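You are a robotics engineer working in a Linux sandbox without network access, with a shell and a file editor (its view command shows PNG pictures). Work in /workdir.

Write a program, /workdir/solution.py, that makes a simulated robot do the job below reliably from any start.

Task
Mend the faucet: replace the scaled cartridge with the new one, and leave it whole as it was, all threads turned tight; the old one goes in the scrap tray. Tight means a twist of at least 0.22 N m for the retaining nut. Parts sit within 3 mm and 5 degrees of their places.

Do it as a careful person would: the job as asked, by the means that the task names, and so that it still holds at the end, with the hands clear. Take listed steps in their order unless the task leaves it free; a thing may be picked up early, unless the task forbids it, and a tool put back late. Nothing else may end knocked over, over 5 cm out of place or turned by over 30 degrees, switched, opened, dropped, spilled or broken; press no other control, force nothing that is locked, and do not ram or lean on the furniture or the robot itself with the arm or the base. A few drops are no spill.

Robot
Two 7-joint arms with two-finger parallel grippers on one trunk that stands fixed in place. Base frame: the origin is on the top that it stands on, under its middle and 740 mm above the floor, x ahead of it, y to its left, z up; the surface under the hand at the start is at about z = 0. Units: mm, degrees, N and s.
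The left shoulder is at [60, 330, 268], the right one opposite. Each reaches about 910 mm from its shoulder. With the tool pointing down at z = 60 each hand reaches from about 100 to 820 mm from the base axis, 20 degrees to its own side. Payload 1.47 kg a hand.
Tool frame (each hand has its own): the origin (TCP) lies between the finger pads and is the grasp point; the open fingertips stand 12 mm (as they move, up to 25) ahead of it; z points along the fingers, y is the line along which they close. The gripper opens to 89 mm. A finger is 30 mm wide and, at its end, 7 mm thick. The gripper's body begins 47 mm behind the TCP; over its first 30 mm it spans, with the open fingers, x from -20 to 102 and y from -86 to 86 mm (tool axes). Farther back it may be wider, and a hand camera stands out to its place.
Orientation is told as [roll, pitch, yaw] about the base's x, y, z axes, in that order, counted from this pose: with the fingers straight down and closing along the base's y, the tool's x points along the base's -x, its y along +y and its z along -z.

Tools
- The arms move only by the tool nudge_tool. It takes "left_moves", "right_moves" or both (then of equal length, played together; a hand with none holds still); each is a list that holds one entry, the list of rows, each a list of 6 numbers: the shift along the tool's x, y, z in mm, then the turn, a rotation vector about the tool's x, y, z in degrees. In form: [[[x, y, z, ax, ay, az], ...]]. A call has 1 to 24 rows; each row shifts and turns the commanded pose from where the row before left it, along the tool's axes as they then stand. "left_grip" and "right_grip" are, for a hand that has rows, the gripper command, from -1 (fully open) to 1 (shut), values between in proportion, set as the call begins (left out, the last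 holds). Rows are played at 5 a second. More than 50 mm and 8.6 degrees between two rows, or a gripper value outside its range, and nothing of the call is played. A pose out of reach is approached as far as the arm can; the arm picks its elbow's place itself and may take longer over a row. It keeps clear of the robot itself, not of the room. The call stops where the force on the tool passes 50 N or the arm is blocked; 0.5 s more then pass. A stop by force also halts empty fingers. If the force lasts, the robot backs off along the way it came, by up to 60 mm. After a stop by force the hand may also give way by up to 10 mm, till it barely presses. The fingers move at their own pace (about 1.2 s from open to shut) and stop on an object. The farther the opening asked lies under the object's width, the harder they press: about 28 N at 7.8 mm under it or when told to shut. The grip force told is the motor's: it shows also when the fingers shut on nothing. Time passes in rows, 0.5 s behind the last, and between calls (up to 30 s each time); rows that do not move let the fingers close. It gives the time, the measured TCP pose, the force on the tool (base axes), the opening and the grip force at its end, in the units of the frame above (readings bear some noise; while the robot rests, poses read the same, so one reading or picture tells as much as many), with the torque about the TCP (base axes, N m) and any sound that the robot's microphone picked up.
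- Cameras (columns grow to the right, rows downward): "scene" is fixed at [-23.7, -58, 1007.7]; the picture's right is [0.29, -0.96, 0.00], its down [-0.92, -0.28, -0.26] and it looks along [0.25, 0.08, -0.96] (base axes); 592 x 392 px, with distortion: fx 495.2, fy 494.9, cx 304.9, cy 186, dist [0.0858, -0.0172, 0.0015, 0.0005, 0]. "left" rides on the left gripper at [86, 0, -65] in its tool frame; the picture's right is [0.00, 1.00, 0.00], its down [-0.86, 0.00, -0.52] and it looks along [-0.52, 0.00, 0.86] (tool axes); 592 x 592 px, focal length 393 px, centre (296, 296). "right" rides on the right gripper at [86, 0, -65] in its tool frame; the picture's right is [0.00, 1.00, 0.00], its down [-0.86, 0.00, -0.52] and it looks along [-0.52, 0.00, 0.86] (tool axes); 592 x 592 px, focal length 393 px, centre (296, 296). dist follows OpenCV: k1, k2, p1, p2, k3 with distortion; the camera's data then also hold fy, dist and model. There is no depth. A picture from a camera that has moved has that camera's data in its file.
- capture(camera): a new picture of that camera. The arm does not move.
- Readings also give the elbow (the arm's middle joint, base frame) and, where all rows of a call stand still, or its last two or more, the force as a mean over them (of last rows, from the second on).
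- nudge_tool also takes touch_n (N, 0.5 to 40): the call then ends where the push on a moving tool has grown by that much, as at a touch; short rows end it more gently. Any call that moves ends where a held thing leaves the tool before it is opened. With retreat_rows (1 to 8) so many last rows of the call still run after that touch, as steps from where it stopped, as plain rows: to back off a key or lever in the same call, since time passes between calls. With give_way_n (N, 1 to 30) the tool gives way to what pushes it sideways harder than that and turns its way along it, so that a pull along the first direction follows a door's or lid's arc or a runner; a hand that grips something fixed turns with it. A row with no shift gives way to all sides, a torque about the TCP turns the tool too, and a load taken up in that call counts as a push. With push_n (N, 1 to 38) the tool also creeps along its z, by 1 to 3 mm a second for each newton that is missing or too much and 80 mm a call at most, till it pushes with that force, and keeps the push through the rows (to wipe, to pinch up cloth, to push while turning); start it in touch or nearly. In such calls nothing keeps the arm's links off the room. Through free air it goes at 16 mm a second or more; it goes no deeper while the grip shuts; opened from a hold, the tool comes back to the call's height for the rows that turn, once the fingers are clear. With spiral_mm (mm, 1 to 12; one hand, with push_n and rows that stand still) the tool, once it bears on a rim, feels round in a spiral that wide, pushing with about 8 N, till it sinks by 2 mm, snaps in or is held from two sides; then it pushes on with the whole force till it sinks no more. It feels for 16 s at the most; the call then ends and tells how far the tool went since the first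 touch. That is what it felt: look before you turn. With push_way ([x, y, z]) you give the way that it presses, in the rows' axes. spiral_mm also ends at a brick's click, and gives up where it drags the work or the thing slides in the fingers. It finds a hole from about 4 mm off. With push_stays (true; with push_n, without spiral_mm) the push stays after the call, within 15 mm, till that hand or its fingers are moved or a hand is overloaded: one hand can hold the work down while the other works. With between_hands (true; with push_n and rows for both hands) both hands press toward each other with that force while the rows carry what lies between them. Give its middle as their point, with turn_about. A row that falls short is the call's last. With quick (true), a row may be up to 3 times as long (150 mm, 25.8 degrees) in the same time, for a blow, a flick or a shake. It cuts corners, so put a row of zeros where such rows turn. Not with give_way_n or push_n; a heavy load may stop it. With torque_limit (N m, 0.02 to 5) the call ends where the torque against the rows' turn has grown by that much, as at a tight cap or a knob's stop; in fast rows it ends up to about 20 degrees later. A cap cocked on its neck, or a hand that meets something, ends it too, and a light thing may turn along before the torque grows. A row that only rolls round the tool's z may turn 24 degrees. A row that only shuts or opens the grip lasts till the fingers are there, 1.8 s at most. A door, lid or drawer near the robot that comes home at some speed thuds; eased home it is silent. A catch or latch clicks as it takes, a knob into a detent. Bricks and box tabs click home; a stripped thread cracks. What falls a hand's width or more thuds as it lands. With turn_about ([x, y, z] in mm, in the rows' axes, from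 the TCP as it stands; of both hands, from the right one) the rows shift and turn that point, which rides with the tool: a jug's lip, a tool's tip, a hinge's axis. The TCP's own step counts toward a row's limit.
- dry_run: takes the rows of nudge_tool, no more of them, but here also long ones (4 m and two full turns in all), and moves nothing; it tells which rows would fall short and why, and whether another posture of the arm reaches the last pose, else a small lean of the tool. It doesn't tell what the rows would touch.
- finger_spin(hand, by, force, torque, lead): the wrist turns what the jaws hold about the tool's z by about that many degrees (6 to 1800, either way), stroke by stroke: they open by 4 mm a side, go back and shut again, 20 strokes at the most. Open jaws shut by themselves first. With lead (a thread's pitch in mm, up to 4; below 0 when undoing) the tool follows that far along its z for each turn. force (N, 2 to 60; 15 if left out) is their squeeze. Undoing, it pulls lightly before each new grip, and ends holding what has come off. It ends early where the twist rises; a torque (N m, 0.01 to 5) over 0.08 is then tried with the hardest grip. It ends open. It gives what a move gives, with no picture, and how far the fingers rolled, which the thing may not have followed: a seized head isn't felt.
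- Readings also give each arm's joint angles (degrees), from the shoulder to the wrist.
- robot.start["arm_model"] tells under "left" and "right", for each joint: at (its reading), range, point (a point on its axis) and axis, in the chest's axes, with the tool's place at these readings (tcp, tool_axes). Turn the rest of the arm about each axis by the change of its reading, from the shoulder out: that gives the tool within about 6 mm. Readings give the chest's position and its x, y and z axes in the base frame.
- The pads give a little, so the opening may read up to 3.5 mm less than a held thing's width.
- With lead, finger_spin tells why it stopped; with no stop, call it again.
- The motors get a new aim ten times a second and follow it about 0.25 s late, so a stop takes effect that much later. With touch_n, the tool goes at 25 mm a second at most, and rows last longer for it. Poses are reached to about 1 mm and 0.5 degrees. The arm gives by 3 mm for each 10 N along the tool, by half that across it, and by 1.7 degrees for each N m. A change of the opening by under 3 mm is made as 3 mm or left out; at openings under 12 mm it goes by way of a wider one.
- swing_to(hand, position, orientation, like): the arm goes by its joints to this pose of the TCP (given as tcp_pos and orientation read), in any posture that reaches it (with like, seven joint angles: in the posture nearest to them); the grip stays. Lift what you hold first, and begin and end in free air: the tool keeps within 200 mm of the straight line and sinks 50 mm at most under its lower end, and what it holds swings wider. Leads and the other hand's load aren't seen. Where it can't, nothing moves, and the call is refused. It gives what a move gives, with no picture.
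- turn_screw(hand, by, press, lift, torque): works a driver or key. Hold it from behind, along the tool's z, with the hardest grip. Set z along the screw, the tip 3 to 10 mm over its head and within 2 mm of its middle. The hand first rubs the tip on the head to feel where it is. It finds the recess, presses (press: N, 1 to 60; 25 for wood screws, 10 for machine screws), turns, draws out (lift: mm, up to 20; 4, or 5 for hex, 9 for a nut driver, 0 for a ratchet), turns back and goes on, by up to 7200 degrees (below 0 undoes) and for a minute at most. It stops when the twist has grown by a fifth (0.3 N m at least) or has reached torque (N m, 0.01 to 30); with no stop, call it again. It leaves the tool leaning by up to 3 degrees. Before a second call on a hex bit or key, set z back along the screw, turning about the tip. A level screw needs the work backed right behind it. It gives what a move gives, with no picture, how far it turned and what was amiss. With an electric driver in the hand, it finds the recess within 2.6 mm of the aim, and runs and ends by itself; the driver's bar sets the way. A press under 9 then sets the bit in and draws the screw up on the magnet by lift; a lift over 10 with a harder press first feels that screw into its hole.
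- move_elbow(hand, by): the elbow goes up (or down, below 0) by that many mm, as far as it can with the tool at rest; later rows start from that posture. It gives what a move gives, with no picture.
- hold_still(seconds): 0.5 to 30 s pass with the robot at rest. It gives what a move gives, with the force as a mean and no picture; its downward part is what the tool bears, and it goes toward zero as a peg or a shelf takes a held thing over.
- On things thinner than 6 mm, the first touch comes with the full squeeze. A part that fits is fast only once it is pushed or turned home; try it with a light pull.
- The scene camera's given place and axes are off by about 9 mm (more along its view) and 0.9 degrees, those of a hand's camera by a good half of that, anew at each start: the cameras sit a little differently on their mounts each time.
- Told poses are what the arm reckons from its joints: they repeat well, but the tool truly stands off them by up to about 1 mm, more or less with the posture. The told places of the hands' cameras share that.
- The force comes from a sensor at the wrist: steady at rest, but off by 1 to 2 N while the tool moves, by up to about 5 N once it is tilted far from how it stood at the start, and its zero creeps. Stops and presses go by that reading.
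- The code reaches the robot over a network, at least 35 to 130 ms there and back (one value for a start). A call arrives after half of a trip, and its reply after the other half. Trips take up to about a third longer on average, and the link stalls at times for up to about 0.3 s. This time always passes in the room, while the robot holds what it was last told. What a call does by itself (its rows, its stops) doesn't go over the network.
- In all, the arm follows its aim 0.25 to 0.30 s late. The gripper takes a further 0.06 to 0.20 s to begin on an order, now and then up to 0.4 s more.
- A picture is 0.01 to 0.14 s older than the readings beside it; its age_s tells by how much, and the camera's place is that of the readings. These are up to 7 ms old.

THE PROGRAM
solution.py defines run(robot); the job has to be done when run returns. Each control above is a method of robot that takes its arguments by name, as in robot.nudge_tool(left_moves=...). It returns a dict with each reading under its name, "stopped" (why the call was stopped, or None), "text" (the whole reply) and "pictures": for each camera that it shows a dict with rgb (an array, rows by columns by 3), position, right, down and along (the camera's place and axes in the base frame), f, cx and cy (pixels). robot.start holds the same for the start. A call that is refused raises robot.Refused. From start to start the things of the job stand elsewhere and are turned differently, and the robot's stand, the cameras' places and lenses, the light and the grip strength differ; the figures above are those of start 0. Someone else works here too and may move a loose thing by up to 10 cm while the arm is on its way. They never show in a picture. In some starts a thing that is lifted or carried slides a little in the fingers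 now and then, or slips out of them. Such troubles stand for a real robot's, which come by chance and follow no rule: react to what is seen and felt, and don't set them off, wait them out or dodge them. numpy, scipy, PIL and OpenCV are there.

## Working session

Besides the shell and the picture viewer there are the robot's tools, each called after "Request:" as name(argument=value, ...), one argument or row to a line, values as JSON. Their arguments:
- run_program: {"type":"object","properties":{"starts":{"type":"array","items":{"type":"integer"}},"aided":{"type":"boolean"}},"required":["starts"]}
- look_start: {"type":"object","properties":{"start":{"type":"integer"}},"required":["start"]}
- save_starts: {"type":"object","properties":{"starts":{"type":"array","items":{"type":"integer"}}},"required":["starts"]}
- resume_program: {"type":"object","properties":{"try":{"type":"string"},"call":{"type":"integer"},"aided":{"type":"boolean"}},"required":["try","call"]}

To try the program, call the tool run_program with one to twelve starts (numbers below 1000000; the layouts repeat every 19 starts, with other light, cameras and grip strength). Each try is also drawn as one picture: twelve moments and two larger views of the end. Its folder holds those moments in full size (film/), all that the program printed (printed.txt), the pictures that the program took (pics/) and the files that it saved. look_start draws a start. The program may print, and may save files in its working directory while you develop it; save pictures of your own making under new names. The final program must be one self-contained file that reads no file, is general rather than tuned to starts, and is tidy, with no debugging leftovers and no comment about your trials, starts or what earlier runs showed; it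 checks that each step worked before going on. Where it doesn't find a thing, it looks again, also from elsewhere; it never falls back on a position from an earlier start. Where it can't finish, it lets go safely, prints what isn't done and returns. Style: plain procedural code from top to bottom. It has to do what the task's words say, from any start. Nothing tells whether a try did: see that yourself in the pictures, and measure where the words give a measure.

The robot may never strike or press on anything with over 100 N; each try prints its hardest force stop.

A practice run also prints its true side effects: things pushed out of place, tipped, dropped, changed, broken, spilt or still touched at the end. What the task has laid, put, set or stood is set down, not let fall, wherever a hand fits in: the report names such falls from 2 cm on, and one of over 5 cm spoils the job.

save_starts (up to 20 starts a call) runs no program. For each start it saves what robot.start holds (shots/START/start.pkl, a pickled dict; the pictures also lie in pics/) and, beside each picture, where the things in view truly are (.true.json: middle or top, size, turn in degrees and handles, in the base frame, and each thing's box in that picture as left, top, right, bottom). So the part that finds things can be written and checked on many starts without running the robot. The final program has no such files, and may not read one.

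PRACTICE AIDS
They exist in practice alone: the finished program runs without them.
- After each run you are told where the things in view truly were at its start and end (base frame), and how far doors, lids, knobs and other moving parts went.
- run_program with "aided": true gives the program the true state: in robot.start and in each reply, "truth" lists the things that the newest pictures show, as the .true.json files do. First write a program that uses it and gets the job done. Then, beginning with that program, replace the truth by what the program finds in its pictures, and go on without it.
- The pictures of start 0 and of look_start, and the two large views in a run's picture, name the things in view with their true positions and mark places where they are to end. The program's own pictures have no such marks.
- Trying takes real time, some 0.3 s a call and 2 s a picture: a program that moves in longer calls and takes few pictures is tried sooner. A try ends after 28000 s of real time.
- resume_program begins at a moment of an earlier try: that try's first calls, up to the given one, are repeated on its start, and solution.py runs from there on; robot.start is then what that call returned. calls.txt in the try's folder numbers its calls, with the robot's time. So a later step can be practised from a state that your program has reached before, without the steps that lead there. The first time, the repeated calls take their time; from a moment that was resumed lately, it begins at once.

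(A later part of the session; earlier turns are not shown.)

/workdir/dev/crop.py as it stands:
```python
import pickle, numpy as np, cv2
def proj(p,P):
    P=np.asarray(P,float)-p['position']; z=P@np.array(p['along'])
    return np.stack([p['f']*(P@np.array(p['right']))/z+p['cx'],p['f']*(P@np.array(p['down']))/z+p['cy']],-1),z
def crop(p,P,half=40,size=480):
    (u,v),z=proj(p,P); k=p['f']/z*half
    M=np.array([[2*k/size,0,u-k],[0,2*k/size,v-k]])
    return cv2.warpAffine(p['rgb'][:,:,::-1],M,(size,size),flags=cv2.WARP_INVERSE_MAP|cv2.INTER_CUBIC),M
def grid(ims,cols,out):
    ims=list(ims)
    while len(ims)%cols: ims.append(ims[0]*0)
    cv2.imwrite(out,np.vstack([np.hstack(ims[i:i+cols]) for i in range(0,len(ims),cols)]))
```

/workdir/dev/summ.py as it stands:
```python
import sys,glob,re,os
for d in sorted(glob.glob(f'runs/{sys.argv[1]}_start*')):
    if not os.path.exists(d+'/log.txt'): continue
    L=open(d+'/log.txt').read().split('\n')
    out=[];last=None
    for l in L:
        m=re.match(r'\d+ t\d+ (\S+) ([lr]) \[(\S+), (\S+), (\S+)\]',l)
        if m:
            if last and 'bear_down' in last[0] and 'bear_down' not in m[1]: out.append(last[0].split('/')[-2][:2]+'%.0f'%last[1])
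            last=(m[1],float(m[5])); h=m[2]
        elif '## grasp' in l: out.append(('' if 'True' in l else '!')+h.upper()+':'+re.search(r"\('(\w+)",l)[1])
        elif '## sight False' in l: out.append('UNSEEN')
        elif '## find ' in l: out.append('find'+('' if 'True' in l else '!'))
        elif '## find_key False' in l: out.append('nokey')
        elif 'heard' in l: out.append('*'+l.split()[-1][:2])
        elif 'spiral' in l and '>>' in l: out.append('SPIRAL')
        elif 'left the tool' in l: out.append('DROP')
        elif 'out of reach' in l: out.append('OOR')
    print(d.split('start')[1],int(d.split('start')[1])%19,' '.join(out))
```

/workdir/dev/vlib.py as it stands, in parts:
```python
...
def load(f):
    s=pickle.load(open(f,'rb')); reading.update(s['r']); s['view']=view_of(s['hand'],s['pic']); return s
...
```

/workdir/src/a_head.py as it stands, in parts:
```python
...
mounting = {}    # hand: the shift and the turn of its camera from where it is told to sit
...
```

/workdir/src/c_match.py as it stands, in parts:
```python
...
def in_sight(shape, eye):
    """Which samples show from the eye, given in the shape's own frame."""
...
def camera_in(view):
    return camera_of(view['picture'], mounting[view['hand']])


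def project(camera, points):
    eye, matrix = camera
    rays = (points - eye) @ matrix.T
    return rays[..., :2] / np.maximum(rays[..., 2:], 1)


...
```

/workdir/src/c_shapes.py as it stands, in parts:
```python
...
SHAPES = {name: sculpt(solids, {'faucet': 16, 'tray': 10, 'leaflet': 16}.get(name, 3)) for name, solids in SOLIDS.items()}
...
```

Request:
run_program(
  starts=[146,147,148,149,150,151,152,153,154,155,156,159],
  aided=true,
)

```text
start 146: the program ran to its end; ended at 677 s after 473 calls; force stops 0; side effects: none; picture: runs/029_start146/film.png
truly, at the start (base frame, mm): cartridge middle [186.0, 151.0, 37.0], turned -98.0 degrees; dome cover middle [253.0, -50.0, 97.0], turned -70.0 degrees; faucet lever middle [264.0, -82.0, 119.0], turned -70.0 degrees; faucet scrap top [290.0, -281.0, 4.0], turned -76.0 degrees; leaflet middle [544.0, -121.0, 133.0], turned -75.0 degrees; scrap tray middle [290.0, -281.0, 13.0], turned -76.0 degrees
truly, at the end (base frame, mm): cartridge middle [253.0, -49.0, 83.0], turned -70.0 degrees; retaining nut middle [253.0, -50.0, 91.0], turned 152.0 degrees; dome cover middle [253.0, -50.0, 97.0], turned -71.0 degrees; faucet lever middle [265.0, -82.0, 119.0], turned -70.0 degrees; scaled cartridge middle [293.0, -284.0, 41.0], turned -70.0 degrees; faucet scrap top [290.0, -281.0, 4.0], turned -76.0 degrees
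The nut is turned with 0.38 N m.
The faucet is mended.

start 147: the program ran to its end; ended at 534 s after 370 calls; force stops 0; side effects: none; picture: runs/029_start147/film.png
truly, at the start (base frame, mm): cartridge middle [134.0, -95.0, 37.0], turned 156.0 degrees; dome cover middle [285.0, -210.0, 97.0], turned -25.0 degrees; faucet lever middle [315.0, -224.0, 119.0], turned -25.0 degrees; faucet scrap top [466.0, -391.0, 4.0], turned -68.0 degrees; leaflet middle [423.0, -35.0, 133.0], turned -38.0 degrees; scrap tray middle [466.0, -391.0, 13.0], turned -68.0 degrees
truly, at the end (base frame, mm): cartridge middle [283.0, -210.0, 83.0], turned -24.0 degrees; dome cover middle [285.0, -210.0, 97.0], turned -30.0 degrees; faucet lever middle [315.0, -224.0, 119.0], turned -25.0 degrees; scaled cartridge middle [469.0, -389.0, 41.0], turned -90.0 degrees; faucet scrap top [466.0, -391.0, 4.0], turned -68.0 degrees
The nut is turned with 0.39 N m.
The faucet is mended.

start 148: the program ran to its end; ended at 600 s after 401 calls; force stops 0; side effects: none; picture: runs/029_start148/film.png
truly, at the start (base frame, mm): cartridge middle [95.0, 72.0, 37.0], turned -107.0 degrees; dome cover middle [214.0, -139.0, 97.0], turned -25.0 degrees; faucet lever middle [245.0, -153.0, 119.0], turned -25.0 degrees; faucet scrap top [333.0, -399.0, 4.0], turned -58.0 degrees; scrap tray middle [333.0, -399.0, 13.0], turned -58.0 degrees; leaflet middle [379.0, 9.0, 133.0], turned -45.0 degrees
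truly, at the end (base frame, mm): cartridge middle [214.0, -138.0, 83.0], turned -24.0 degrees; dome cover middle [214.0, -139.0, 97.0], turned -25.0 degrees; faucet lever middle [244.0, -154.0, 119.0], turned -27.0 degrees; scaled cartridge middle [333.0, -393.0, 41.0], turned -110.0 degrees; faucet scrap top [333.0, -399.0, 4.0], turned -58.0 degrees
The nut is turned with 0.37 N m.
The faucet is mended.

start 149: the program ran to its end; ended at 571 s after 386 calls; force stops 0; side effects: none; picture: runs/029_start149/film.png
truly, at the start (base frame, mm): cartridge middle [256.0, 271.0, 37.0], turned -66.0 degrees; dome cover middle [253.0, 0.0, 97.0], turned -70.0 degrees; faucet lever middle [264.0, -32.0, 119.0], turned -70.0 degrees; faucet scrap top [261.0, -285.0, 4.0], turned -77.0 degrees; leaflet middle [577.0, 42.0, 133.0], turned -78.0 degrees; scrap tray middle [261.0, -285.0, 13.0], turned -77.0 degrees
truly, at the end (base frame, mm): dome cover middle [253.0, 0.0, 97.0], turned -74.0 degrees; faucet lever middle [264.0, -32.0, 119.0], turned -71.0 degrees; scaled cartridge middle [262.0, -280.0, 41.0], turned -80.0 degrees; faucet scrap top [261.0, -285.0, 4.0], turned -77.0 degrees
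The nut is turned with 0.40 N m.
The faucet is mended.

start 150: the program ran to its end; ended at 557 s after 375 calls; force stops 0; side effects: none; picture: runs/029_start150/film.png
truly, at the start (base frame, mm): cartridge middle [162.0, -2.0, 37.0], turned -174.0 degrees; dome cover middle [214.0, -139.0, 97.0], turned -25.0 degrees; faucet lever middle [245.0, -153.0, 119.0], turned -25.0 degrees; faucet scrap top [344.0, -264.0, 4.0], turned -37.0 degrees; leaflet middle [471.0, -52.0, 133.0], turned -37.0 degrees; scrap tray middle [344.0, -264.0, 13.0], turned -37.0 degrees
truly, at the end (base frame, mm): cartridge middle [214.0, -139.0, 83.0], turned -24.0 degrees; dome cover middle [214.0, -139.0, 97.0], turned -26.0 degrees; faucet lever middle [245.0, -153.0, 119.0], turned -25.0 degrees; scaled cartridge middle [342.0, -258.0, 41.0], turned -30.0 degrees; faucet scrap top [344.0, -264.0, 4.0], turned -37.0 degrees
The nut is turned with 0.44 N m.
The faucet is mended.

start 151: the program ran to its end; ended at 332 s after 219 calls; force stops 0; side effects: none; picture: runs/029_start151/film.png
truly, at the start (base frame, mm): cartridge middle [85.0, 23.0, 37.0], turned -175.0 degrees; dome cover middle [253.0, 0.0, 97.0], turned -70.0 degrees; faucet lever middle [264.0, -32.0, 119.0], turned -70.0 degrees; faucet scrap top [267.0, -197.0, 4.0], turned -106.0 degrees; leaflet middle [537.0, -70.0, 133.0], turned -99.0 degrees; scrap tray middle [267.0, -197.0, 13.0], turned -106.0 degrees
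truly, at the end (base frame, mm): cartridge middle [135.0, 61.0, 37.0], turned -163.0 degrees; retaining nut middle [374.0, 32.0, 11.0], turned -50.0 degrees; dome cover middle [119.0, -90.0, 9.0], turned -59.0 degrees; faucet lever middle [324.0, 144.0, 12.0], turned -39.0 degrees; scaled cartridge middle [270.0, -192.0, 41.0], turned -59.0 degrees; faucet scrap top [267.0, -197.0, 4.0], turned -106.0 degrees; scrap tray middle [267.0, -197.0, 13.0], turned -106.0 degrees; leaflet middle [537.0, -70.0, 133.0], turned -99.0 degrees
Beginning anew: the left arm is held up on its way.
Giving up: the left arm is held up on its way. Not done: put the new cartridge in; screw the retaining nut tight; put the dome cover on; put the lever on
The left hand could not be lifted away.

start 152: the program ran to its end; ended at 588 s after 411 calls; force stops 0; side effects: none; picture: runs/029_start152/film.png
truly, at the start (base frame, mm): cartridge middle [229.0, 243.0, 37.0], turned -45.0 degrees; dome cover middle [203.0, 0.0, 97.0], turned -70.0 degrees; faucet lever middle [214.0, -31.0, 119.0], turned -70.0 degrees; faucet scrap top [253.0, -255.0, 4.0], turned -70.0 degrees; leaflet middle [531.0, 85.0, 133.0], turned -87.0 degrees; scrap tray middle [253.0, -255.0, 13.0], turned -70.0 degrees
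truly, at the end (base frame, mm): dome cover middle [203.0, 0.0, 97.0], turned -70.0 degrees; faucet lever middle [214.0, -31.0, 119.0], turned -70.0 degrees; scaled cartridge middle [252.0, -251.0, 41.0], turned -79.0 degrees; faucet scrap top [253.0, -255.0, 4.0], turned -70.0 degrees
The nut is turned with 0.40 N m.
The faucet is mended.

start 153: the program ran to its end; ended at 634 s after 405 calls; force stops 0; side effects: none; picture: runs/029_start153/film.png
truly, at the start (base frame, mm): cartridge middle [18.0, 143.0, 37.0], turned 105.0 degrees; dome cover middle [203.0, 100.0, 97.0], turned -70.0 degrees; faucet lever middle [214.0, 68.0, 119.0], turned -70.0 degrees; faucet scrap top [216.0, -139.0, 4.0], turned -115.0 degrees; leaflet middle [501.0, 62.0, 133.0], turned -100.0 degrees; scrap tray middle [216.0, -139.0, 13.0], turned -115.0 degrees
truly, at the end (base frame, mm): dome cover middle [203.0, 100.0, 97.0], turned -70.0 degrees; faucet lever middle [215.0, 69.0, 119.0], turned -69.0 degrees; scaled cartridge middle [219.0, -136.0, 41.0], turned -170.0 degrees; faucet scrap top [216.0, -139.0, 4.0], turned -115.0 degrees
The nut is turned with 0.42 N m.
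The faucet is mended.

start 154: the program ran to its end; ended at 300 s after 196 calls; force stops 0; side effects: none; picture: runs/029_start154/film.png
truly, at the start (base frame, mm): cartridge middle [202.0, 329.0, 37.0], turned 22.0 degrees; dome cover middle [285.0, 210.0, 97.0], turned -115.0 degrees; faucet lever middle [271.0, 180.0, 119.0], turned -115.0 degrees; leaflet middle [499.0, 65.0, 133.0], turned -144.0 degrees
truly, at the end (base frame, mm): cartridge middle [202.0, 329.0, 37.0], turned 22.0 degrees; retaining nut middle [494.0, 287.0, 11.0], turned -29.0 degrees; dome cover middle [418.0, 317.0, 9.0], turned -100.0 degrees; faucet lever middle [313.0, 364.0, 12.0], turned -160.0 degrees; scaled cartridge middle [72.0, 118.0, 41.0], turned -170.0 degrees; faucet scrap top [68.0, 135.0, 4.0], turned -158.0 degrees
Giving up: the old cartridge can not be set into the tray. Not done: put the old cartridge into the tray; put the new cartridge in; screw the retaining nut tight; put the dome cover on; put the lever on

start 155: the program ran to its end; ended at 557 s after 376 calls; force stops 0; side effects: none; picture: runs/029_start155/film.png
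truly, at the start (base frame, mm): cartridge middle [83.0, -133.0, 37.0], turned -65.0 degrees; dome cover middle [285.0, -210.0, 97.0], turned -25.0 degrees; faucet lever middle [315.0, -224.0, 119.0], turned -25.0 degrees; faucet scrap top [372.0, -443.0, 4.0], turned -9.0 degrees; leaflet middle [605.0, -34.0, 133.0], turned -41.0 degrees; scrap tray middle [372.0, -443.0, 13.0], turned -9.0 degrees
truly, at the end (base frame, mm): cartridge middle [284.0, -210.0, 83.0], turned -25.0 degrees; dome cover middle [285.0, -210.0, 97.0], turned -25.0 degrees; faucet lever middle [316.0, -223.0, 119.0], turned -23.0 degrees; scaled cartridge middle [370.0, -438.0, 41.0], turned -110.0 degrees; faucet scrap top [372.0, -443.0, 4.0], turned -9.0 degrees
The nut is turned with 0.40 N m.
The faucet is mended.

start 156: the program ran to its end; ended at 613 s after 404 calls; force stops 0; side effects: none; picture: runs/029_start156/film.png
truly, at the start (base frame, mm): cartridge middle [147.0, 125.0, 37.0], turned 109.0 degrees; dome cover middle [253.0, -150.0, 97.0], turned -70.0 degrees; faucet lever middle [264.0, -181.0, 119.0], turned -70.0 degrees; leaflet middle [472.0, -172.0, 133.0], turned -86.0 degrees
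truly, at the end (base frame, mm): cartridge middle [253.0, -149.0, 83.0], turned -70.0 degrees; dome cover middle [253.0, -150.0, 97.0], turned -69.0 degrees; faucet lever middle [264.0, -182.0, 119.0], turned -71.0 degrees; scaled cartridge middle [196.0, -472.0, 41.0], turned 139.0 degrees; faucet scrap top [191.0, -440.0, 4.0], turned -106.0 degrees
The nut is turned with 0.39 N m.
The faucet is mended.

start 159: the program ran to its end; ended at 671 s after 467 calls; force stops 0; side effects: none; picture: runs/029_start159/film.png
truly, at the start (base frame, mm): cartridge middle [96.0, -53.0, 37.0], turned 73.0 degrees; dome cover middle [214.0, -139.0, 97.0], turned -25.0 degrees; faucet lever middle [245.0, -153.0, 119.0], turned -25.0 degrees; faucet scrap top [377.0, -358.0, 4.0], turned -30.0 degrees; leaflet middle [443.0, -47.0, 133.0], turned -61.0 degrees; scrap tray middle [377.0, -358.0, 13.0], turned -30.0 degrees
truly, at the end (base frame, mm): cartridge middle [214.0, -138.0, 83.0], turned -24.0 degrees; retaining nut middle [214.0, -139.0, 91.0], turned 30.0 degrees; dome cover middle [214.0, -139.0, 97.0], turned -24.0 degrees; faucet lever middle [245.0, -152.0, 119.0], turned -23.0 degrees; scaled cartridge middle [377.0, -354.0, 41.0], turned -91.0 degrees; faucet scrap top [377.0, -358.0, 4.0], turned -30.0 degrees
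The nut is turned with 0.38 N m.
The faucet is mended.
```

```bash
cd /workdir; python3 dev/summ.py 029; tail -42 runs/029_start151/log.txt | cut -c1-260
```

```text
146 13 R:lever *po st27 *po R:dome st26 R:nut st37 R:old st86 find R:new in129 R:nut in120 pr127 R:dome in114 *sn pr131 R:lever in134 *sn pr156 DROP
147 14 R:lever *po st27 R:dome *po st25 R:nut st38 R:old st87 find nokey R:new in128 R:nut in120 pr127 R:dome in115 *sn pr129 DROP R:lever in134 *sn pr156 DROP
148 15 R:lever *po st26 R:dome *po st26 R:nut st37 R:old st85 find nokey R:new in128 R:nut in120 pr127 R:dome in114 *sn pr128 DROP R:lever in134 *sn pr156
149 16 L:lever *po st27 L:dome *po st26 L:nut st37 L:old st86 find L:new in129 L:nut in120 pr127 L:dome in114 *sn pr131 L:lever in134 *sn pr156
150 17 R:lever *po st27 R:dome *po st25 R:nut st44 R:old st86 find nokey R:new in128 R:nut in125 pr127 R:dome in116 *sn pr131 DROP R:lever in135 *sn pr156
151 18 L:lever *po st27 *po L:dome st26 L:nut st37 L:old st86 find nokey L:new st65 OOR OOR OOR OOR OOR OOR OOR OOR OOR OOR
152 0 L:lever *po st27 L:dome *po st25 L:nut st37 L:old st86 find nokey find nokey L:new in128 L:nut in120 pr127 L:dome in116 *sn pr131 DROP L:lever in134 *sn pr156
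153 1 L:lever *po st27 L:dome *po st26 L:nut st36 L:old st85 find L:new in128 L:nut in120 pr127 L:dome in116 *sn pr131 DROP L:lever in135 *sn pr156
154 2 L:lever *po st28 *po L:dome st27 L:nut st42 L:old le87
155 3 R:lever *po st27 *po R:dome st26 R:nut st37 R:old st87 find R:new in128 R:nut in122 pr127 R:dome in115 *sn pr130 DROP R:lever in134 *sn pr155 DROP
156 4 R:lever *po st26 *po R:dome st25 R:nut st36 R:old st86 find nokey R:new in129 R:nut in120 pr128 R:dome in115 *sn pr132 DROP R:lever in134 *sn pr157 DROP
159 7 R:lever *po st27 R:dome *po st26 R:nut st36 R:old st86 find R:new st65 nokey R:new in128 !R:nut OOR OOR find R:nut in121 pr127 R:dome in115 *sn pr130 DROP R:lever in134 *sn pr156 DROP
187 t292 take/grasp/set_jaws l [89.1, 29.4, 64.9] o [0.0, 35.2, 48.1] F [0.1, 0.3, 0.3] Tz 0.02 w 22.8 q [124, -30, -57, 174, 43, 9, -106] {'grip': 1.0}
   ## grasp True [('new cartridge', [83.8, 23.3], 3, 0.0, 0)]   cpu 0.0
188 t294 take/lift l [119.8, 63.5, 84.9] o [0.0, 35.2, 48.1] F [-0.1, 0.0, -1.0] Tz 0.02 w 22.8 q [93, -35, -41, 177, 27, 24, -101] 
189    dry set_aside/free_spot/in_reach left hand would fall short: row 3, 4, 5, 6, 7, 8 (row 3: joint 2, 4 at its end (1 is at the shoulder); short by 10.0 mm and 3.0 degrees; another postu
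190    dry set_aside/free_spot/in_reach left hand would fall short: row 19, 20, 21, 22, 23 (row 19: the arm would meet the robot's body; short by 7.0 mm and 1.0 degrees; another posture of t
193 t310 set_aside/stand/travel l [137.8, 67.8, 86.5] o [0.2, 34.8, 60.3] F [0.1, -0.1, -1.0] Tz 0.01 w 22.8 q [43, -32, 16, 176, 71, 41, -119] 
194 t312 set_aside/stand/bear_down l [137.9, 67.5, 72.3] o [0.2, 34.9, 60.3] F [-0.1, -0.4, -0.7] Tz 0.0 w 22.8 q [44, -27, 16, 175, 76, 38, -125] {'push_n': 4}
195 t314 set_aside/stand/bear_down l [137.9, 66.9, 64.9] o [0.0, 35.0, 60.2] F [0.7, -0.7, 1.9] Tz 0.01 w 22.8 q [45, -24, 16, 174, 80, 36, -128] {'push_n': 4}
196 t316 set_aside/stand/bear_down l [137.7, 67.2, 64.9] o [0.0, 35.0, 60.2] F [0.8, -0.6, 1.9] Tz 0.02 w 22.8 q [45, -24, 16, 174, 80, 36, -128] {'push_n': 4}
197 t318 set_aside/stand/bear_down l [137.5, 67.4, 64.9] o [0.0, 35.0, 60.2] F [0.5, -0.4, 2.4] Tz 0.03 w 22.8 q [45, -24, 16, 174, 80, 36, -128] {'push_n': 4}
198 t321 set_aside/stand/bear_down l [137.7, 67.9, 64.9] o [0.1, 35.0, 60.2] F [0.1, 0.2, 3.2] Tz -0.03 w 22.8 q [45, -24, 16, 174, 79, 36, -128] {'push_n': 4}
199 t322 stand/release/set_jaws l [137.7, 68.0, 64.9] o [0.1, 34.9, 60.2] F [0.2, -0.6, -0.5] Tz -0.03 w 42.9 q [45, -24, 16, 174, 79, 36, -128] {'grip': 0.03}
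200 t323 set_aside/stand/release l [140.4, 72.8, 71.4] o [0.1, 34.9, 60.2] F [0.2, -0.4, -1.2] Tz -0.03 w 42.9 q [44, -27, 16, 175, 75, 38, -125] 
   >> left hand out of reach, approached as far as the arm can: row 1 (row 1: the arm would meet the robot's body; short by 7.0 mm and 0.0 degrees)
201 t324 set_aside/stand/release l [140.5, 72.5, 71.5] o [0.1, 34.9, 60.2] F [0.3, -0.7, -1.2] Tz -0.04 w 42.9 q [44, -27, 16, 175, 75, 38, -125] 
   >> left hand out of reach, approached as far as the arm can: row 1 (row 1: the arm would meet the robot's body; short by 14.0 mm and 0.0 degrees)
202    dry retire/travel left hand would fall short: row 1 (row 1: the arm would meet the robot's body; short by 15.0 mm and 0.0 degrees; another posture of the arm reaches th
203    dry retire/travel left hand would fall short: row 1, 2 (row 1: the arm would meet the robot's body; short by 15.0 mm and 0.0 degrees; another posture of the arm reaches
204    dry retire/travel left hand would fall short: row 1 (row 1: the arm would meet the robot's body; short by 15.0 mm and 0.0 degrees; another posture of the arm reaches th
205    dry retire/travel left hand would fall short: row 1, 2 (row 1: the arm would meet the robot's body; short by 15.0 mm and 0.0 degrees; another posture of the arm reaches
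206    dry retire/travel left hand would fall short: row 1, 2 (row 1: the arm would meet the robot's body; short by 15.0 mm and 0.0 degrees; another posture of the arm reaches
207 t325 retire/travel l [140.5, 72.5, 72.4] o [0.1, 34.9, 60.2] F [0.7, -0.3, -1.3] Tz -0.05 w 42.9 q [44, -28, 16, 175, 75, 38, -125] 
   >> left hand out of reach, approached as far as the arm can: row 1 (row 1: the arm would meet the robot's body; short by 15.0 mm and 0.0 degrees)
208 t326 retire/travel l [140.5, 72.4, 72.4] o [0.1, 34.9, 60.2] F [0.6, -0.2, -1.3] Tz -0.04 w 42.9 q [44, -28, 16, 175, 75, 38, -125] 
   >> left hand out of reach, approached as far as the arm can: row 1 (row 1: the arm would meet the robot's body; short by 15.0 mm and 0.0 degrees)
209 t327 retire l [140.5, 72.4, 72.4] o [0.1, 34.9, 60.2] F [0.6, -0.2, -1.3] Tz -0.05 w 42.9 q [44, -28, 16, 175, 75, 38, -125] 
   >> left hand out of reach, approached as far as the arm can: row 1 (row 1: the arm would meet the robot's body; short by 41.0 mm and 0.0 degrees)
210 t328 retire l [140.5, 72.4, 72.4] o [0.1, 34.9, 60.2] F [0.6, -0.2, -1.1] Tz -0.04 w 42.9 q [44, -28, 15, 175, 75, 38, -125] 
   >> left hand out of reach, approached as far as the arm can: row 1 (row 1: the arm would meet the robot's body; short by 41.0 mm and 0.0 degrees)
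211    dry let_go_safely/retire/travel left hand would fall short: row 1 (row 1: the arm would meet the robot's body; short by 8.0 mm and 0.0 degrees; another posture of the arm reaches the
212    dry let_go_safely/retire/travel left hand would fall short: row 1, 2 (row 1: the arm would meet the robot's body; short by 8.0 mm and 0.0 degrees; another posture of the arm reaches 
213    dry let_go_safely/retire/travel left hand would fall short: row 1 (row 1: the arm would meet the robot's body; short by 8.0 mm and 0.0 degrees; another posture of the arm reaches the
214    dry let_go_safely/retire/travel left hand would fall short: row 1, 2 (row 1: the arm would meet the robot's body; short by 8.0 mm and 0.0 degrees; another posture of the arm reaches 
215    dry let_go_safely/retire/travel left hand would fall short: row 1, 2 (row 1: the arm would meet the robot's body; short by 8.0 mm and 0.0 degrees; another posture of the arm reaches 
216 t329 let_go_safely/retire/travel l [140.2, 72.4, 80.5] o [0.1, 34.9, 60.2] F [0.2, -0.3, -0.8] Tz -0.02 w 42.9 q [43, -31, 15, 176, 72, 40, -122] 
   >> left hand out of reach, approached as far as the arm can: row 1 (row 1: the arm would meet the robot's body; short by 8.0 mm and 0.0 degrees)
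217 t330 let_go_safely/retire/travel l [140.2, 72.2, 80.5] o [0.1, 34.9, 60.2] F [0.1, -0.2, -0.8] Tz 0.0 w 42.9 q [43, -31, 15, 176, 72, 40, -122] 
   >> left hand out of reach, approached as far as the arm can: row 1 (row 1: the arm would meet the robot's body; short by 8.0 mm and 0.0 degrees)
218 t331 let_go_safely/retire l [140.2, 72.2, 80.5] o [0.1, 34.9, 60.2] F [0.0, -0.2, -0.8] Tz 0.0 w 42.9 q [43, -31, 15, 176, 72, 40, -122] 
   >> left hand out of reach, approached as far as the arm can: row 1 (row 1: the arm would meet the robot's body; short by 40.0 mm and 0.0 degrees)
219 t332 let_go_safely/retire l [140.2, 72.2, 80.5] o [0.1, 34.9, 60.2] F [0.1, -0.2, -1.1] Tz -0.01 w 42.9 q [43, -31, 15, 176, 72, 40, -122] 
   >> left hand out of reach, approached as far as the arm can: row 1 (row 1: the arm would meet the robot's body; short by 40.0 mm and 0.0 degrees)
```

```bash
cd /workdir; grep -n "survey\|calibrate" runs/029_start154/log.txt | cut -c1-300; tail -62 runs/029_start154/log.txt | cut -c1-260
```

```text
1:1 t1 survey/overview/retire r [461.6, 29.7, 399.5] o [0.1, -0.1, 0.0] F [0.2, 0.3, 0.2] Tz 0.0 w 88.8 q [35, 15, 8, 68, -2, 95, -136] 
2:2 t4 survey/overview/retire r [252.8, -157.0, 599.4] o [0.1, 0.1, -78.1] F [0.4, -0.1, -0.3] Tz 0.0 w 88.8 q [29, -15, 7, 64, 2, 130, -63] 
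3:3 t5 survey/overview/retire r [253.1, -156.6, 599.5] o [-0.1, 0.0, -77.9] F [0.2, -0.1, 0.0] Tz 0.0 w 88.8 q [42, -15, 0, 64, 0, 130, -60] 
4:4 t6 survey/overview l [341.3, 504.1, 400.4] o [0.3, 0.3, -0.2] F [-0.2, 0.1, 0.5] Tz 0.0 w 88.8 q [-55, -28, 17, 113, 7, 93, 139] 
5:6 t10 survey/overview/travel l [259.2, 109.6, 450.3] o [-0.1, 30.9, -137.9] F [-0.3, 0.2, 0.3] Tz -0.02 w 88.8 q [-3, -46, 41, 111, 0, 97, 73] 
7:9 t14 survey/overview/travel l [259.7, 109.4, 449.9] o [0.0, 31.0, 132.2] F [-0.1, -0.2, 0.2] Tz 0.02 w 88.8 q [43, -56, 2, 133, 3, 71, -3] 
9:12 t18 survey/overview/travel l [259.2, 110.1, 450.0] o [-0.1, 31.0, 42.4] F [-0.2, 0.1, 0.1] Tz 0.02 w 88.8 q [86, -40, -37, 111, 7, 97, -81] 
11:14 t19 survey/overview/retire l [259.2, 109.9, 449.7] o [-0.1, 31.0, 42.5] F [0.0, 0.2, 0.0] Tz 0.02 w 88.8 q [86, -40, -37, 111, 7, 97, -81] 
12:15 t23 survey/overview/retire l [280.9, 467.6, 600.0] o [0.3, 0.0, 151.7] F [-0.2, -0.2, 0.5] Tz 0.01 w 88.8 q [43, -24, -37, 62, -20, 135, -35] 
13:16 t25 survey/overview/retire l [281.2, 466.4, 600.1] o [-0.1, 0.1, 151.6] F [0.3, 0.1, 0.4] Tz 0.0 w 88.8 q [-31, -15, 0, 64, 0, 130, -60] 
14:17 t26 survey/overview r [253.4, -156.7, 600.3] o [0.0, 0.0, -77.9] F [0.3, -0.1, 0.2] Tz 0.0 w 88.8 q [42, -14, 0, 64, 0, 130, -60] 
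15:19 t28 survey/overview/travel r [260.7, -110.5, 450.0] o [0.4, 30.9, -42.3] F [-0.5, 0.7, -1.1] Tz -0.01 w 88.8 q [49, -28, -17, 110, 22, 103, -99] 
17:22 t32 survey/overview/travel r [261.1, -110.4, 450.4] o [-0.1, 31.0, -132.7] F [1.9, -0.2, -1.0] Tz 0.11 w 88.8 q [15, -59, 13, 132, 23, 76, -21] 
19:25 t36 survey/overview/travel r [260.7, -110.3, 450.0] o [-0.3, 31.2, 137.4] F [1.4, -0.8, 1.1] Tz 0.0 w 88.8 q [-27, -65, 42, 110, 17, 100, 52] 
24:   ## survey   {'leaflet': ([440.5, 143.0], -54.5), 'faucet': ([287.0, 203.1], 244.5), 'tray': ([75.0, 132.5], 22.5)}  cpu 6.3
33:   ## calibrate True  {'leaflet': ([440.5, 143.0], -54.5), 'faucet': ([284.3, 209.8], 245.5), 'tray': ([75.0, 132.5], 22.5)} {'left': [-5.3, 3.5, -11.9, -0.5, -0.2, 0.7], 'right': [-1.6, -5.2, -10.7, 0.2, -0.2, 0.5]} cpu 0.9
132 t205 lift/unscrew/is_fast l [283.9, 212.1, 119.4] o [0.3, 0.3, -85.7] F [5.5, 4.4, -3.9] Tz 0.05 w 32.0 q [-32, -69, 61, 162, 56, 77, 77] 
133 t206 unscrew/regrip_nut/set_jaws l [284.0, 212.1, 119.3] o [0.2, 0.3, -85.7] F [0.0, 0.0, 0.5] Tz 0.01 w 46.4 q [-32, -68, 61, 162, 56, 77, 77] {'grip': -0.04}
134 t209 unscrew/regrip_nut/roll_by l [284.4, 210.1, 121.5] o [0.2, 0.1, 94.1] F [-0.3, 0.3, 0.8] Tz 0.01 w 46.4 q [-4, -42, 35, 165, 29, 54, -80] 
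135 t210 unscrew/regrip_nut/settle l [284.3, 210.3, 120.1] o [0.2, 0.1, 94.2] F [0.1, 0.2, 0.5] Tz 0.01 w 46.4 q [-4, -42, 35, 166, 29, 54, -80] 
136 t211 unscrew/regrip_nut/set_jaws l [284.6, 210.4, 120.6] o [0.1, 0.1, 94.2] F [2.6, 0.7, 0.7] Tz 0.02 w 32.0 q [-4, -42, 35, 166, 29, 54, -80] {'grip': 1.0}
137 t212 take/lift/unscrew l [284.5, 210.3, 120.6] o [0.1, 0.1, 94.2] F [4.1, 2.3, -1.9] Tz 0.0 w 32.0 q [-4, -42, 35, 166, 29, 54, -80] 
138 t215 lift/unscrew/roll_by l [283.8, 211.3, 120.6] o [0.0, 0.5, -85.7] F [2.3, 3.7, -3.5] Tz -0.02 w 32.0 q [-33, -69, 61, 162, 56, 78, 77] 
139 t216 lift/unscrew/is_fast l [283.8, 211.4, 120.6] o [0.0, 0.3, -85.6] F [6.6, 1.2, -14.7] Tz -0.02 w 32.0 q [-33, -69, 61, 162, 56, 78, 77] 
140 t217 unscrew/is_fast/upward_force l [283.8, 211.4, 120.6] o [0.0, 0.3, -85.6] F [6.4, 1.5, -14.7] Tz -0.02 w 32.0 q [-33, -69, 61, 162, 56, 78, 77] 
141 t218 lift/unscrew/is_fast l [283.8, 211.4, 120.6] o [0.0, 0.3, -85.6] F [2.3, 3.5, -3.9] Tz -0.01 w 32.0 q [-33, -68, 61, 162, 56, 78, 77] 
142 t220 unscrew/regrip_nut/set_jaws l [283.8, 211.4, 120.5] o [0.0, 0.3, -85.5] F [0.1, 0.0, 0.5] Tz 0.01 w 46.4 q [-33, -68, 61, 162, 56, 77, 77] {'grip': -0.04}
143 t222 unscrew/regrip_nut/roll_by l [284.6, 210.2, 122.7] o [0.2, -0.1, 93.9] F [0.0, 0.0, 0.6] Tz 0.0 w 46.4 q [-4, -42, 35, 165, 28, 54, -80] 
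144 t223 unscrew/regrip_nut/settle l [284.5, 210.1, 121.5] o [0.2, 0.0, 94.1] F [0.0, 0.1, 0.5] Tz 0.01 w 46.4 q [-4, -42, 35, 165, 28, 54, -80] 
145 t224 unscrew/regrip_nut/set_jaws l [284.7, 210.2, 121.5] o [0.2, 0.0, 94.1] F [1.1, 0.4, 0.6] Tz 0.01 w 32.0 q [-4, -42, 35, 165, 28, 54, -80] {'grip': 1.0}
146 t225 take/lift/unscrew l [284.7, 210.2, 121.5] o [0.2, 0.0, 94.1] F [3.7, 2.2, -2.2] Tz 0.0 w 32.0 q [-4, -42, 35, 165, 28, 54, -80] 
147 t228 lift/unscrew/roll_by l [284.2, 210.5, 123.6] o [-0.1, 0.1, -85.6] F [-1.6, 1.8, 1.9] Tz -0.01 w 32.0 q [-33, -69, 61, 161, 56, 78, 76] 
148 t229 lift/unscrew/is_fast l [284.2, 210.2, 127.3] o [0.0, 0.1, -85.9] F [0.2, 0.8, -0.2] Tz 0.01 w 32.0 q [-33, -69, 60, 161, 55, 79, 76] 
149 t231 unscrew/is_fast/upward_force l [284.2, 210.2, 127.3] o [0.0, 0.1, -85.9] F [0.3, 0.8, -0.1] Tz 0.0 w 32.0 q [-33, -69, 60, 161, 55, 79, 76] 
150 t231 lift/unscrew/is_fast l [284.1, 210.0, 124.2] o [0.0, 0.1, -85.9] F [0.2, 1.0, 0.1] Tz 0.01 w 32.0 q [-33, -69, 60, 162, 56, 78, 76] 
151 t233 take/lift l [284.5, 210.0, 132.1] o [0.0, 0.1, -85.9] F [0.2, 0.4, -0.3] Tz 0.01 w 32.0 q [-33, -69, 59, 161, 54, 79, 77] 
152 t234 take/lift l [284.4, 210.5, 180.3] o [0.0, 0.1, -85.8] F [0.1, 0.1, -0.3] Tz 0.0 w 32.0 q [-34, -70, 50, 156, 47, 86, 77] 
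155 t247 set_aside/stand/travel l [494.0, 285.5, 58.1] o [0.0, -0.4, -179.8] F [0.0, 0.2, -0.3] Tz 0.01 w 32.0 q [-111, -23, 117, 133, 33, 40, -18] 
156 t249 set_aside/stand/bear_down l [493.2, 285.8, 45.5] o [0.0, -0.4, -179.7] F [0.2, 0.2, -0.2] Tz 0.01 w 32.0 q [-113, -25, 120, 133, 36, 39, -19] {'push_n': 4}
157 t252 set_aside/stand/bear_down l [494.1, 285.7, 42.4] o [0.1, 0.0, -179.8] F [0.8, -0.9, 3.0] Tz -0.01 w 32.0 q [-114, -25, 121, 133, 37, 38, -20] {'push_n': 4}
158 t254 set_aside/stand/bear_down l [494.1, 285.7, 42.4] o [0.1, 0.0, -179.8] F [0.7, -0.9, 3.1] Tz -0.01 w 32.0 q [-114, -25, 121, 133, 37, 38, -20] {'push_n': 4}
159 t255 stand/release/set_jaws l [494.1, 285.7, 40.2] o [0.1, 0.0, -179.8] F [0.3, 0.2, 0.4] Tz 0.01 w 53.2 q [-114, -26, 121, 133, 37, 38, -21] {'grip': -0.19}
160 t256 set_aside/stand/release l [493.3, 286.0, 90.4] o [0.1, 0.1, -179.8] F [0.1, 0.0, 0.2] Tz 0.0 w 53.2 q [-103, -19, 108, 133, 27, 43, -14] 
163 t259 take/hover_over/travel l [284.8, 209.5, 178.3] o [0.1, -0.1, 155.7] F [0.3, 0.0, 0.5] Tz 0.01 w 30.4 q [-19, -56, 42, 158, 35, 73, -28] {'grip': 0.33}
   ## sight True [('old cartridge', [284.3, 209.8], 426, 46.0, 0)]   cpu 0.0
164 t260 take/grasp/settle l [284.5, 209.6, 166.6] o [0.1, -0.2, 155.7] F [0.1, 0.3, 0.6] Tz 0.01 w 30.4 q [-19, -55, 43, 159, 36, 71, -28] 
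165 t262 grasp/ease_to/glide l [284.2, 209.6, 128.6] o [0.1, -0.2, 155.7] F [0.2, 0.3, 0.5] Tz 0.01 w 30.4 q [-18, -52, 49, 163, 41, 64, -29] {'touch_n': 8}
166 t263 take/grasp/set_jaws l [284.6, 209.7, 128.5] o [0.0, -0.2, 155.7] F [0.6, 1.2, 0.4] Tz 0.01 w 8.8 q [-18, -52, 49, 163, 41, 64, -29] {'grip': 1.0}
   ## grasp True [('old cartridge', [284.3, 209.8], 426, 46.0, 0)]   cpu 0.0
167 t265 take/lift l [284.9, 209.7, 136.3] o [0.1, -0.2, 155.7] F [0.1, 0.6, -0.3] Tz 0.0 w 8.8 q [-18, -53, 47, 162, 40, 65, -29] 
168 t266 take/lift l [284.6, 209.6, 186.1] o [0.1, -0.2, 155.8] F [0.1, 0.1, -0.3] Tz 0.0 w 8.8 q [-18, -56, 40, 157, 34, 74, -28] 
171 t271 into_tray/travel l [52.1, 104.3, 156.9] o [0.3, 0.0, 120.2] F [-0.1, 0.2, 0.0] Tz 0.01 w 8.8 q [28, -82, 52, 162, 52, 93, -17] 
172    snap 13 into_tray [('cartridge', [202.0, 329.0], 0.0, 22.0, 0), ('dome cover', [418.0, 317.0], 0.0, -100.0, 0), ('faucet lever', [313.0, 364.0], 0.0, -160.0, 0), ('scaled cartridge', [52.0, 104.0], 75.0, -150.0, 0)]
   ## best_score 0.41    cpu 0.0
   ## find_tray True  {'leaflet': ([440.5, 143.0], -54.5), 'faucet': ([284.3, 209.8], 245.5), 'tray': ([75.6, 149.4], 114.0)}  cpu 0.1
175 t273 into_tray/travel l [74.9, 113.6, 156.6] o [0.3, -0.1, 100.3] F [0.2, 0.2, -0.2] Tz 0.0 w 8.8 q [29, -77, 49, 164, 48, 88, -38] 
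176    snap 14 into_tray [('cartridge', [202.0, 329.0], 0.0, 22.0, 0), ('dome cover', [418.0, 317.0], 0.0, -100.0, 0), ('faucet lever', [313.0, 364.0], 0.0, -160.0, 0), ('scaled cartridge', [75.0, 113.0], 74.0, -170.0, 0)]
   ## best_score 0.45    cpu 0.0
   ## find_tray True  {'leaflet': ([440.5, 143.0], -54.5), 'faucet': ([284.3, 209.8], 245.5), 'tray': ([74.4, 132.5], 21.8)}  cpu 0.1
179 t275 into_tray/travel l [50.8, 104.8, 156.6] o [0.1, -0.3, 120.3] F [0.1, 0.1, 0.0] Tz 0.01 w 8.8 q [28, -83, 53, 162, 52, 94, -17] 
180    snap 15 into_tray [('cartridge', [202.0, 329.0], 0.0, 22.0, 0), ('dome cover', [418.0, 317.0], 0.0, -100.0, 0), ('faucet lever', [313.0, 364.0], 0.0, -160.0, 0), ('scaled cartridge', [51.0, 105.0], 74.0, -150.0, 0)]
   ## best_score 0.44    cpu 0.0
   ## find_tray True  {'leaflet': ([440.5, 143.0], -54.5), 'faucet': ([284.3, 209.8], 245.5), 'tray': ([73.8, 155.0], 112.5)}  cpu 0.1
183 t277 into_tray/travel l [71.3, 118.9, 156.7] o [0.1, 0.1, 100.3] F [-0.1, 0.2, -0.3] Tz 0.01 w 8.8 q [30, -80, 48, 165, 47, 89, -38] 
184    snap 16 into_tray [('cartridge', [202.0, 329.0], 0.0, 22.0, 0), ('dome cover', [418.0, 317.0], 0.0, -100.0, 0), ('faucet lever', [313.0, 364.0], 0.0, -160.0, 0), ('scaled cartridge', [72.0, 118.0], 75.0, -170.0, 0)]
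   ## best_score 0.46    cpu 0.0
   ## find_tray True  {'leaflet': ([440.5, 143.0], -54.5), 'faucet': ([284.3, 209.8], 245.5), 'tray': ([65.6, 135.6], 22.5)}  cpu 0.1
185 t280 let_go_safely/bear_down l [71.7, 119.2, 142.2] o [0.1, 0.0, 100.3] F [0.1, 0.1, -0.1] Tz 0.01 w 8.8 q [31, -79, 51, 167, 50, 87, -38] {'push_n': 5}
186 t282 let_go_safely/bear_down l [71.5, 119.0, 127.8] o [0.1, 0.0, 100.3] F [0.0, 0.1, 0.0] Tz 0.01 w 8.8 q [32, -79, 54, 168, 53, 85, -37] {'push_n': 5}
187 t284 let_go_safely/bear_down l [71.4, 118.6, 113.6] o [0.0, 0.1, 100.2] F [0.1, 0.3, 0.1] Tz 0.01 w 8.8 q [41, -68, 51, 171, 48, 73, -31] {'push_n': 5}
188 t286 let_go_safely/bear_down l [71.5, 119.1, 98.7] o [0.2, 0.0, 100.1] F [0.2, 0.0, -0.2] Tz 0.01 w 8.8 q [52, -56, 43, 174, 41, 60, -22] {'push_n': 5}
189 t289 let_go_safely/bear_down l [71.6, 118.3, 86.6] o [-0.1, 0.2, 100.0] F [1.2, 1.0, 7.6] Tz 0.01 w 8.8 q [58, -50, 39, 175, 37, 53, -18] {'push_n': 5}
190 t290 let_go_safely/release/set_jaws l [71.6, 118.4, 86.6] o [-0.1, 0.1, 100.0] F [0.0, 0.4, 0.3] Tz 0.0 w 30.0 q [58, -50, 39, 175, 37, 53, -18] {'grip': 0.33}
191 t292 let_go_safely/release l [72.0, 119.2, 133.8] o [0.2, 0.1, 100.0] F [0.2, -0.1, 0.2] Tz 0.0 w 30.0 q [56, -59, 32, 171, 30, 66, -18] 
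193 t295 let_go_safely/retire/travel l [261.6, 110.5, 449.3] o [0.3, 0.1, 139.1] F [-0.2, -0.2, 0.2] Tz 0.0 w 30.0 q [24, -30, 13, 107, 7, 102, -2] 
194 t296 let_go_safely/retire l [261.4, 110.3, 449.1] o [0.2, 0.1, 139.5] F [0.1, 0.1, 0.4] Tz 0.0 w 30.0 q [24, -30, 13, 107, 7, 102, -2] 
195 t298 let_go_safely/retire l [280.6, 466.7, 599.4] o [0.0, -0.3, -141.0] F [0.4, 0.2, 0.2] Tz 0.0 w 30.0 q [-3, -16, -17, 64, -6, 131, 14] 
196 t300 let_go_safely/retire l [280.7, 467.1, 599.9] o [-0.2, 0.1, -141.2] F [0.1, 0.1, 0.3] Tz 0.0 w 30.0 q [-31, -15, 0, 64, 0, 130, 7] 
```

```bash
cd /workdir; cat > /tmp/a.py <<'E'
exec(open('/workdir/dev/vlib.py').read())
ims=[]
for p in (13,14,15,16):
    s=load(glob.glob(f'runs/029_start154/p{p:02d}_*.pkl')[0]); mounting.update(s['mounting'])
    im=s['pic']['rgb'][:,:,::-1].copy()
    cam=camera_in(s['view']); o=np.r_[68,135,0.]
    R=Rotation.from_euler('z',22,degrees=True).as_matrix(); sh=in_sight(SHAPES['tray'],(cam[0]-o)@R)
    for q in project(cam,o+SHAPES['tray']['points'][sh]@R.T): cv2.circle(im,(int(q[0]),int(q[1])),2,(0,255,0),-1)
    ims.append(im)
cv2.imwrite('/tmp/v.png',np.vstack([np.hstack(ims[:2]),np.hstack(ims[2:])]))
E
python3 /tmp/a.py; grep -n "find_tray\|best_score" runs/029_start*/log.txt | grep -A1 -B1 find_tray | cut -c1-220 | grep -v "^--" | sed 's/{.*tray/tray/' | head -60
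```

```text
runs/029_start146/log.txt:149:   ## best_score 0.43    cpu 0.0
runs/029_start146/log.txt:150:   ## find_tray True  tray': ([294.4, -285.0], 105.0)}  cpu 0.1
runs/029_start146/log.txt:181:   ## best_score 0.52    cpu 0.0
runs/029_start147/log.txt:144:   ## best_score 0.48    cpu 0.0
runs/029_start147/log.txt:145:   ## find_tray True  tray': ([467.5, -390.6], 112.5)}  cpu 0.1
runs/029_start147/log.txt:158:   ## best_score 0.53    cpu 0.0
runs/029_start148/log.txt:144:   ## best_score 0.54    cpu 0.0
runs/029_start148/log.txt:145:   ## find_tray True  tray': ([333.1, -395.0], 124.5)}  cpu 0.1
runs/029_start148/log.txt:157:   ## best_score 0.56    cpu 0.0
runs/029_start149/log.txt:148:   ## best_score 0.44    cpu 0.0
runs/029_start149/log.txt:149:   ## find_tray True  tray': ([260.6, -281.2], 102.8)}  cpu 0.1
runs/029_start149/log.txt:161:   ## best_score 0.53    cpu 0.0
runs/029_start150/log.txt:145:   ## best_score 0.49    cpu 0.0
runs/029_start150/log.txt:146:   ## find_tray True  tray': ([343.8, -258.8], 143.2)}  cpu 0.1
runs/029_start150/log.txt:160:   ## best_score 0.55    cpu 0.0
runs/029_start151/log.txt:149:   ## best_score 0.44    cpu 0.0
runs/029_start151/log.txt:150:   ## find_tray True  tray': ([270.0, -193.1], 73.5)}  cpu 0.1
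runs/029_start151/log.txt:164:   ## best_score 0.55    cpu 0.0
runs/029_start152/log.txt:157:   ## best_score 0.41    cpu 0.0
runs/029_start152/log.txt:158:   ## find_tray True  tray': ([254.4, -252.5], 110.2)}  cpu 0.1
runs/029_start152/log.txt:170:   ## best_score 0.54    cpu 0.0
runs/029_start153/log.txt:151:   ## best_score 0.49    cpu 0.0
runs/029_start153/log.txt:152:   ## find_tray True  tray': ([216.9, -135.0], 65.2)}  cpu 0.1
runs/029_start153/log.txt:164:   ## best_score 0.55    cpu 0.0
runs/029_start154/log.txt:161:   ## best_score 0.41    cpu 0.0
runs/029_start154/log.txt:162:   ## find_tray True  tray': ([75.6, 149.4], 114.0)}  cpu 0.1
runs/029_start154/log.txt:165:   ## best_score 0.45    cpu 0.0
runs/029_start154/log.txt:166:   ## find_tray True  tray': ([74.4, 132.5], 21.8)}  cpu 0.1
runs/029_start154/log.txt:169:   ## best_score 0.44    cpu 0.0
runs/029_start154/log.txt:170:   ## find_tray True  tray': ([73.8, 155.0], 112.5)}  cpu 0.1
runs/029_start154/log.txt:173:   ## best_score 0.46    cpu 0.0
runs/029_start154/log.txt:174:   ## find_tray True  tray': ([65.6, 135.6], 22.5)}  cpu 0.1
runs/029_start155/log.txt:21:   ## best_score 0.55    cpu 0.0
runs/029_start155/log.txt:150:   ## best_score 0.39    cpu 0.0
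runs/029_start155/log.txt:151:   ## find_tray True  tray': ([370.0, -439.4], 170.2)}  cpu 0.1
runs/029_start155/log.txt:164:   ## best_score 0.53    cpu 0.0
runs/029_start156/log.txt:155:   ## best_score 0.44    cpu 0.0
runs/029_start156/log.txt:156:   ## find_tray True  tray': ([190.0, -436.2], 74.2)}  cpu 0.1
runs/029_start156/log.txt:169:   ## best_score 0.56    cpu 0.0
runs/029_start159/log.txt:146:   ## best_score 0.4    cpu 0.0
runs/029_start159/log.txt:147:   ## find_tray True  tray': ([375.6, -356.9], 150.0)}  cpu 0.1
runs/029_start159/log.txt:175:   ## best_score 0.54    cpu 0.0
```

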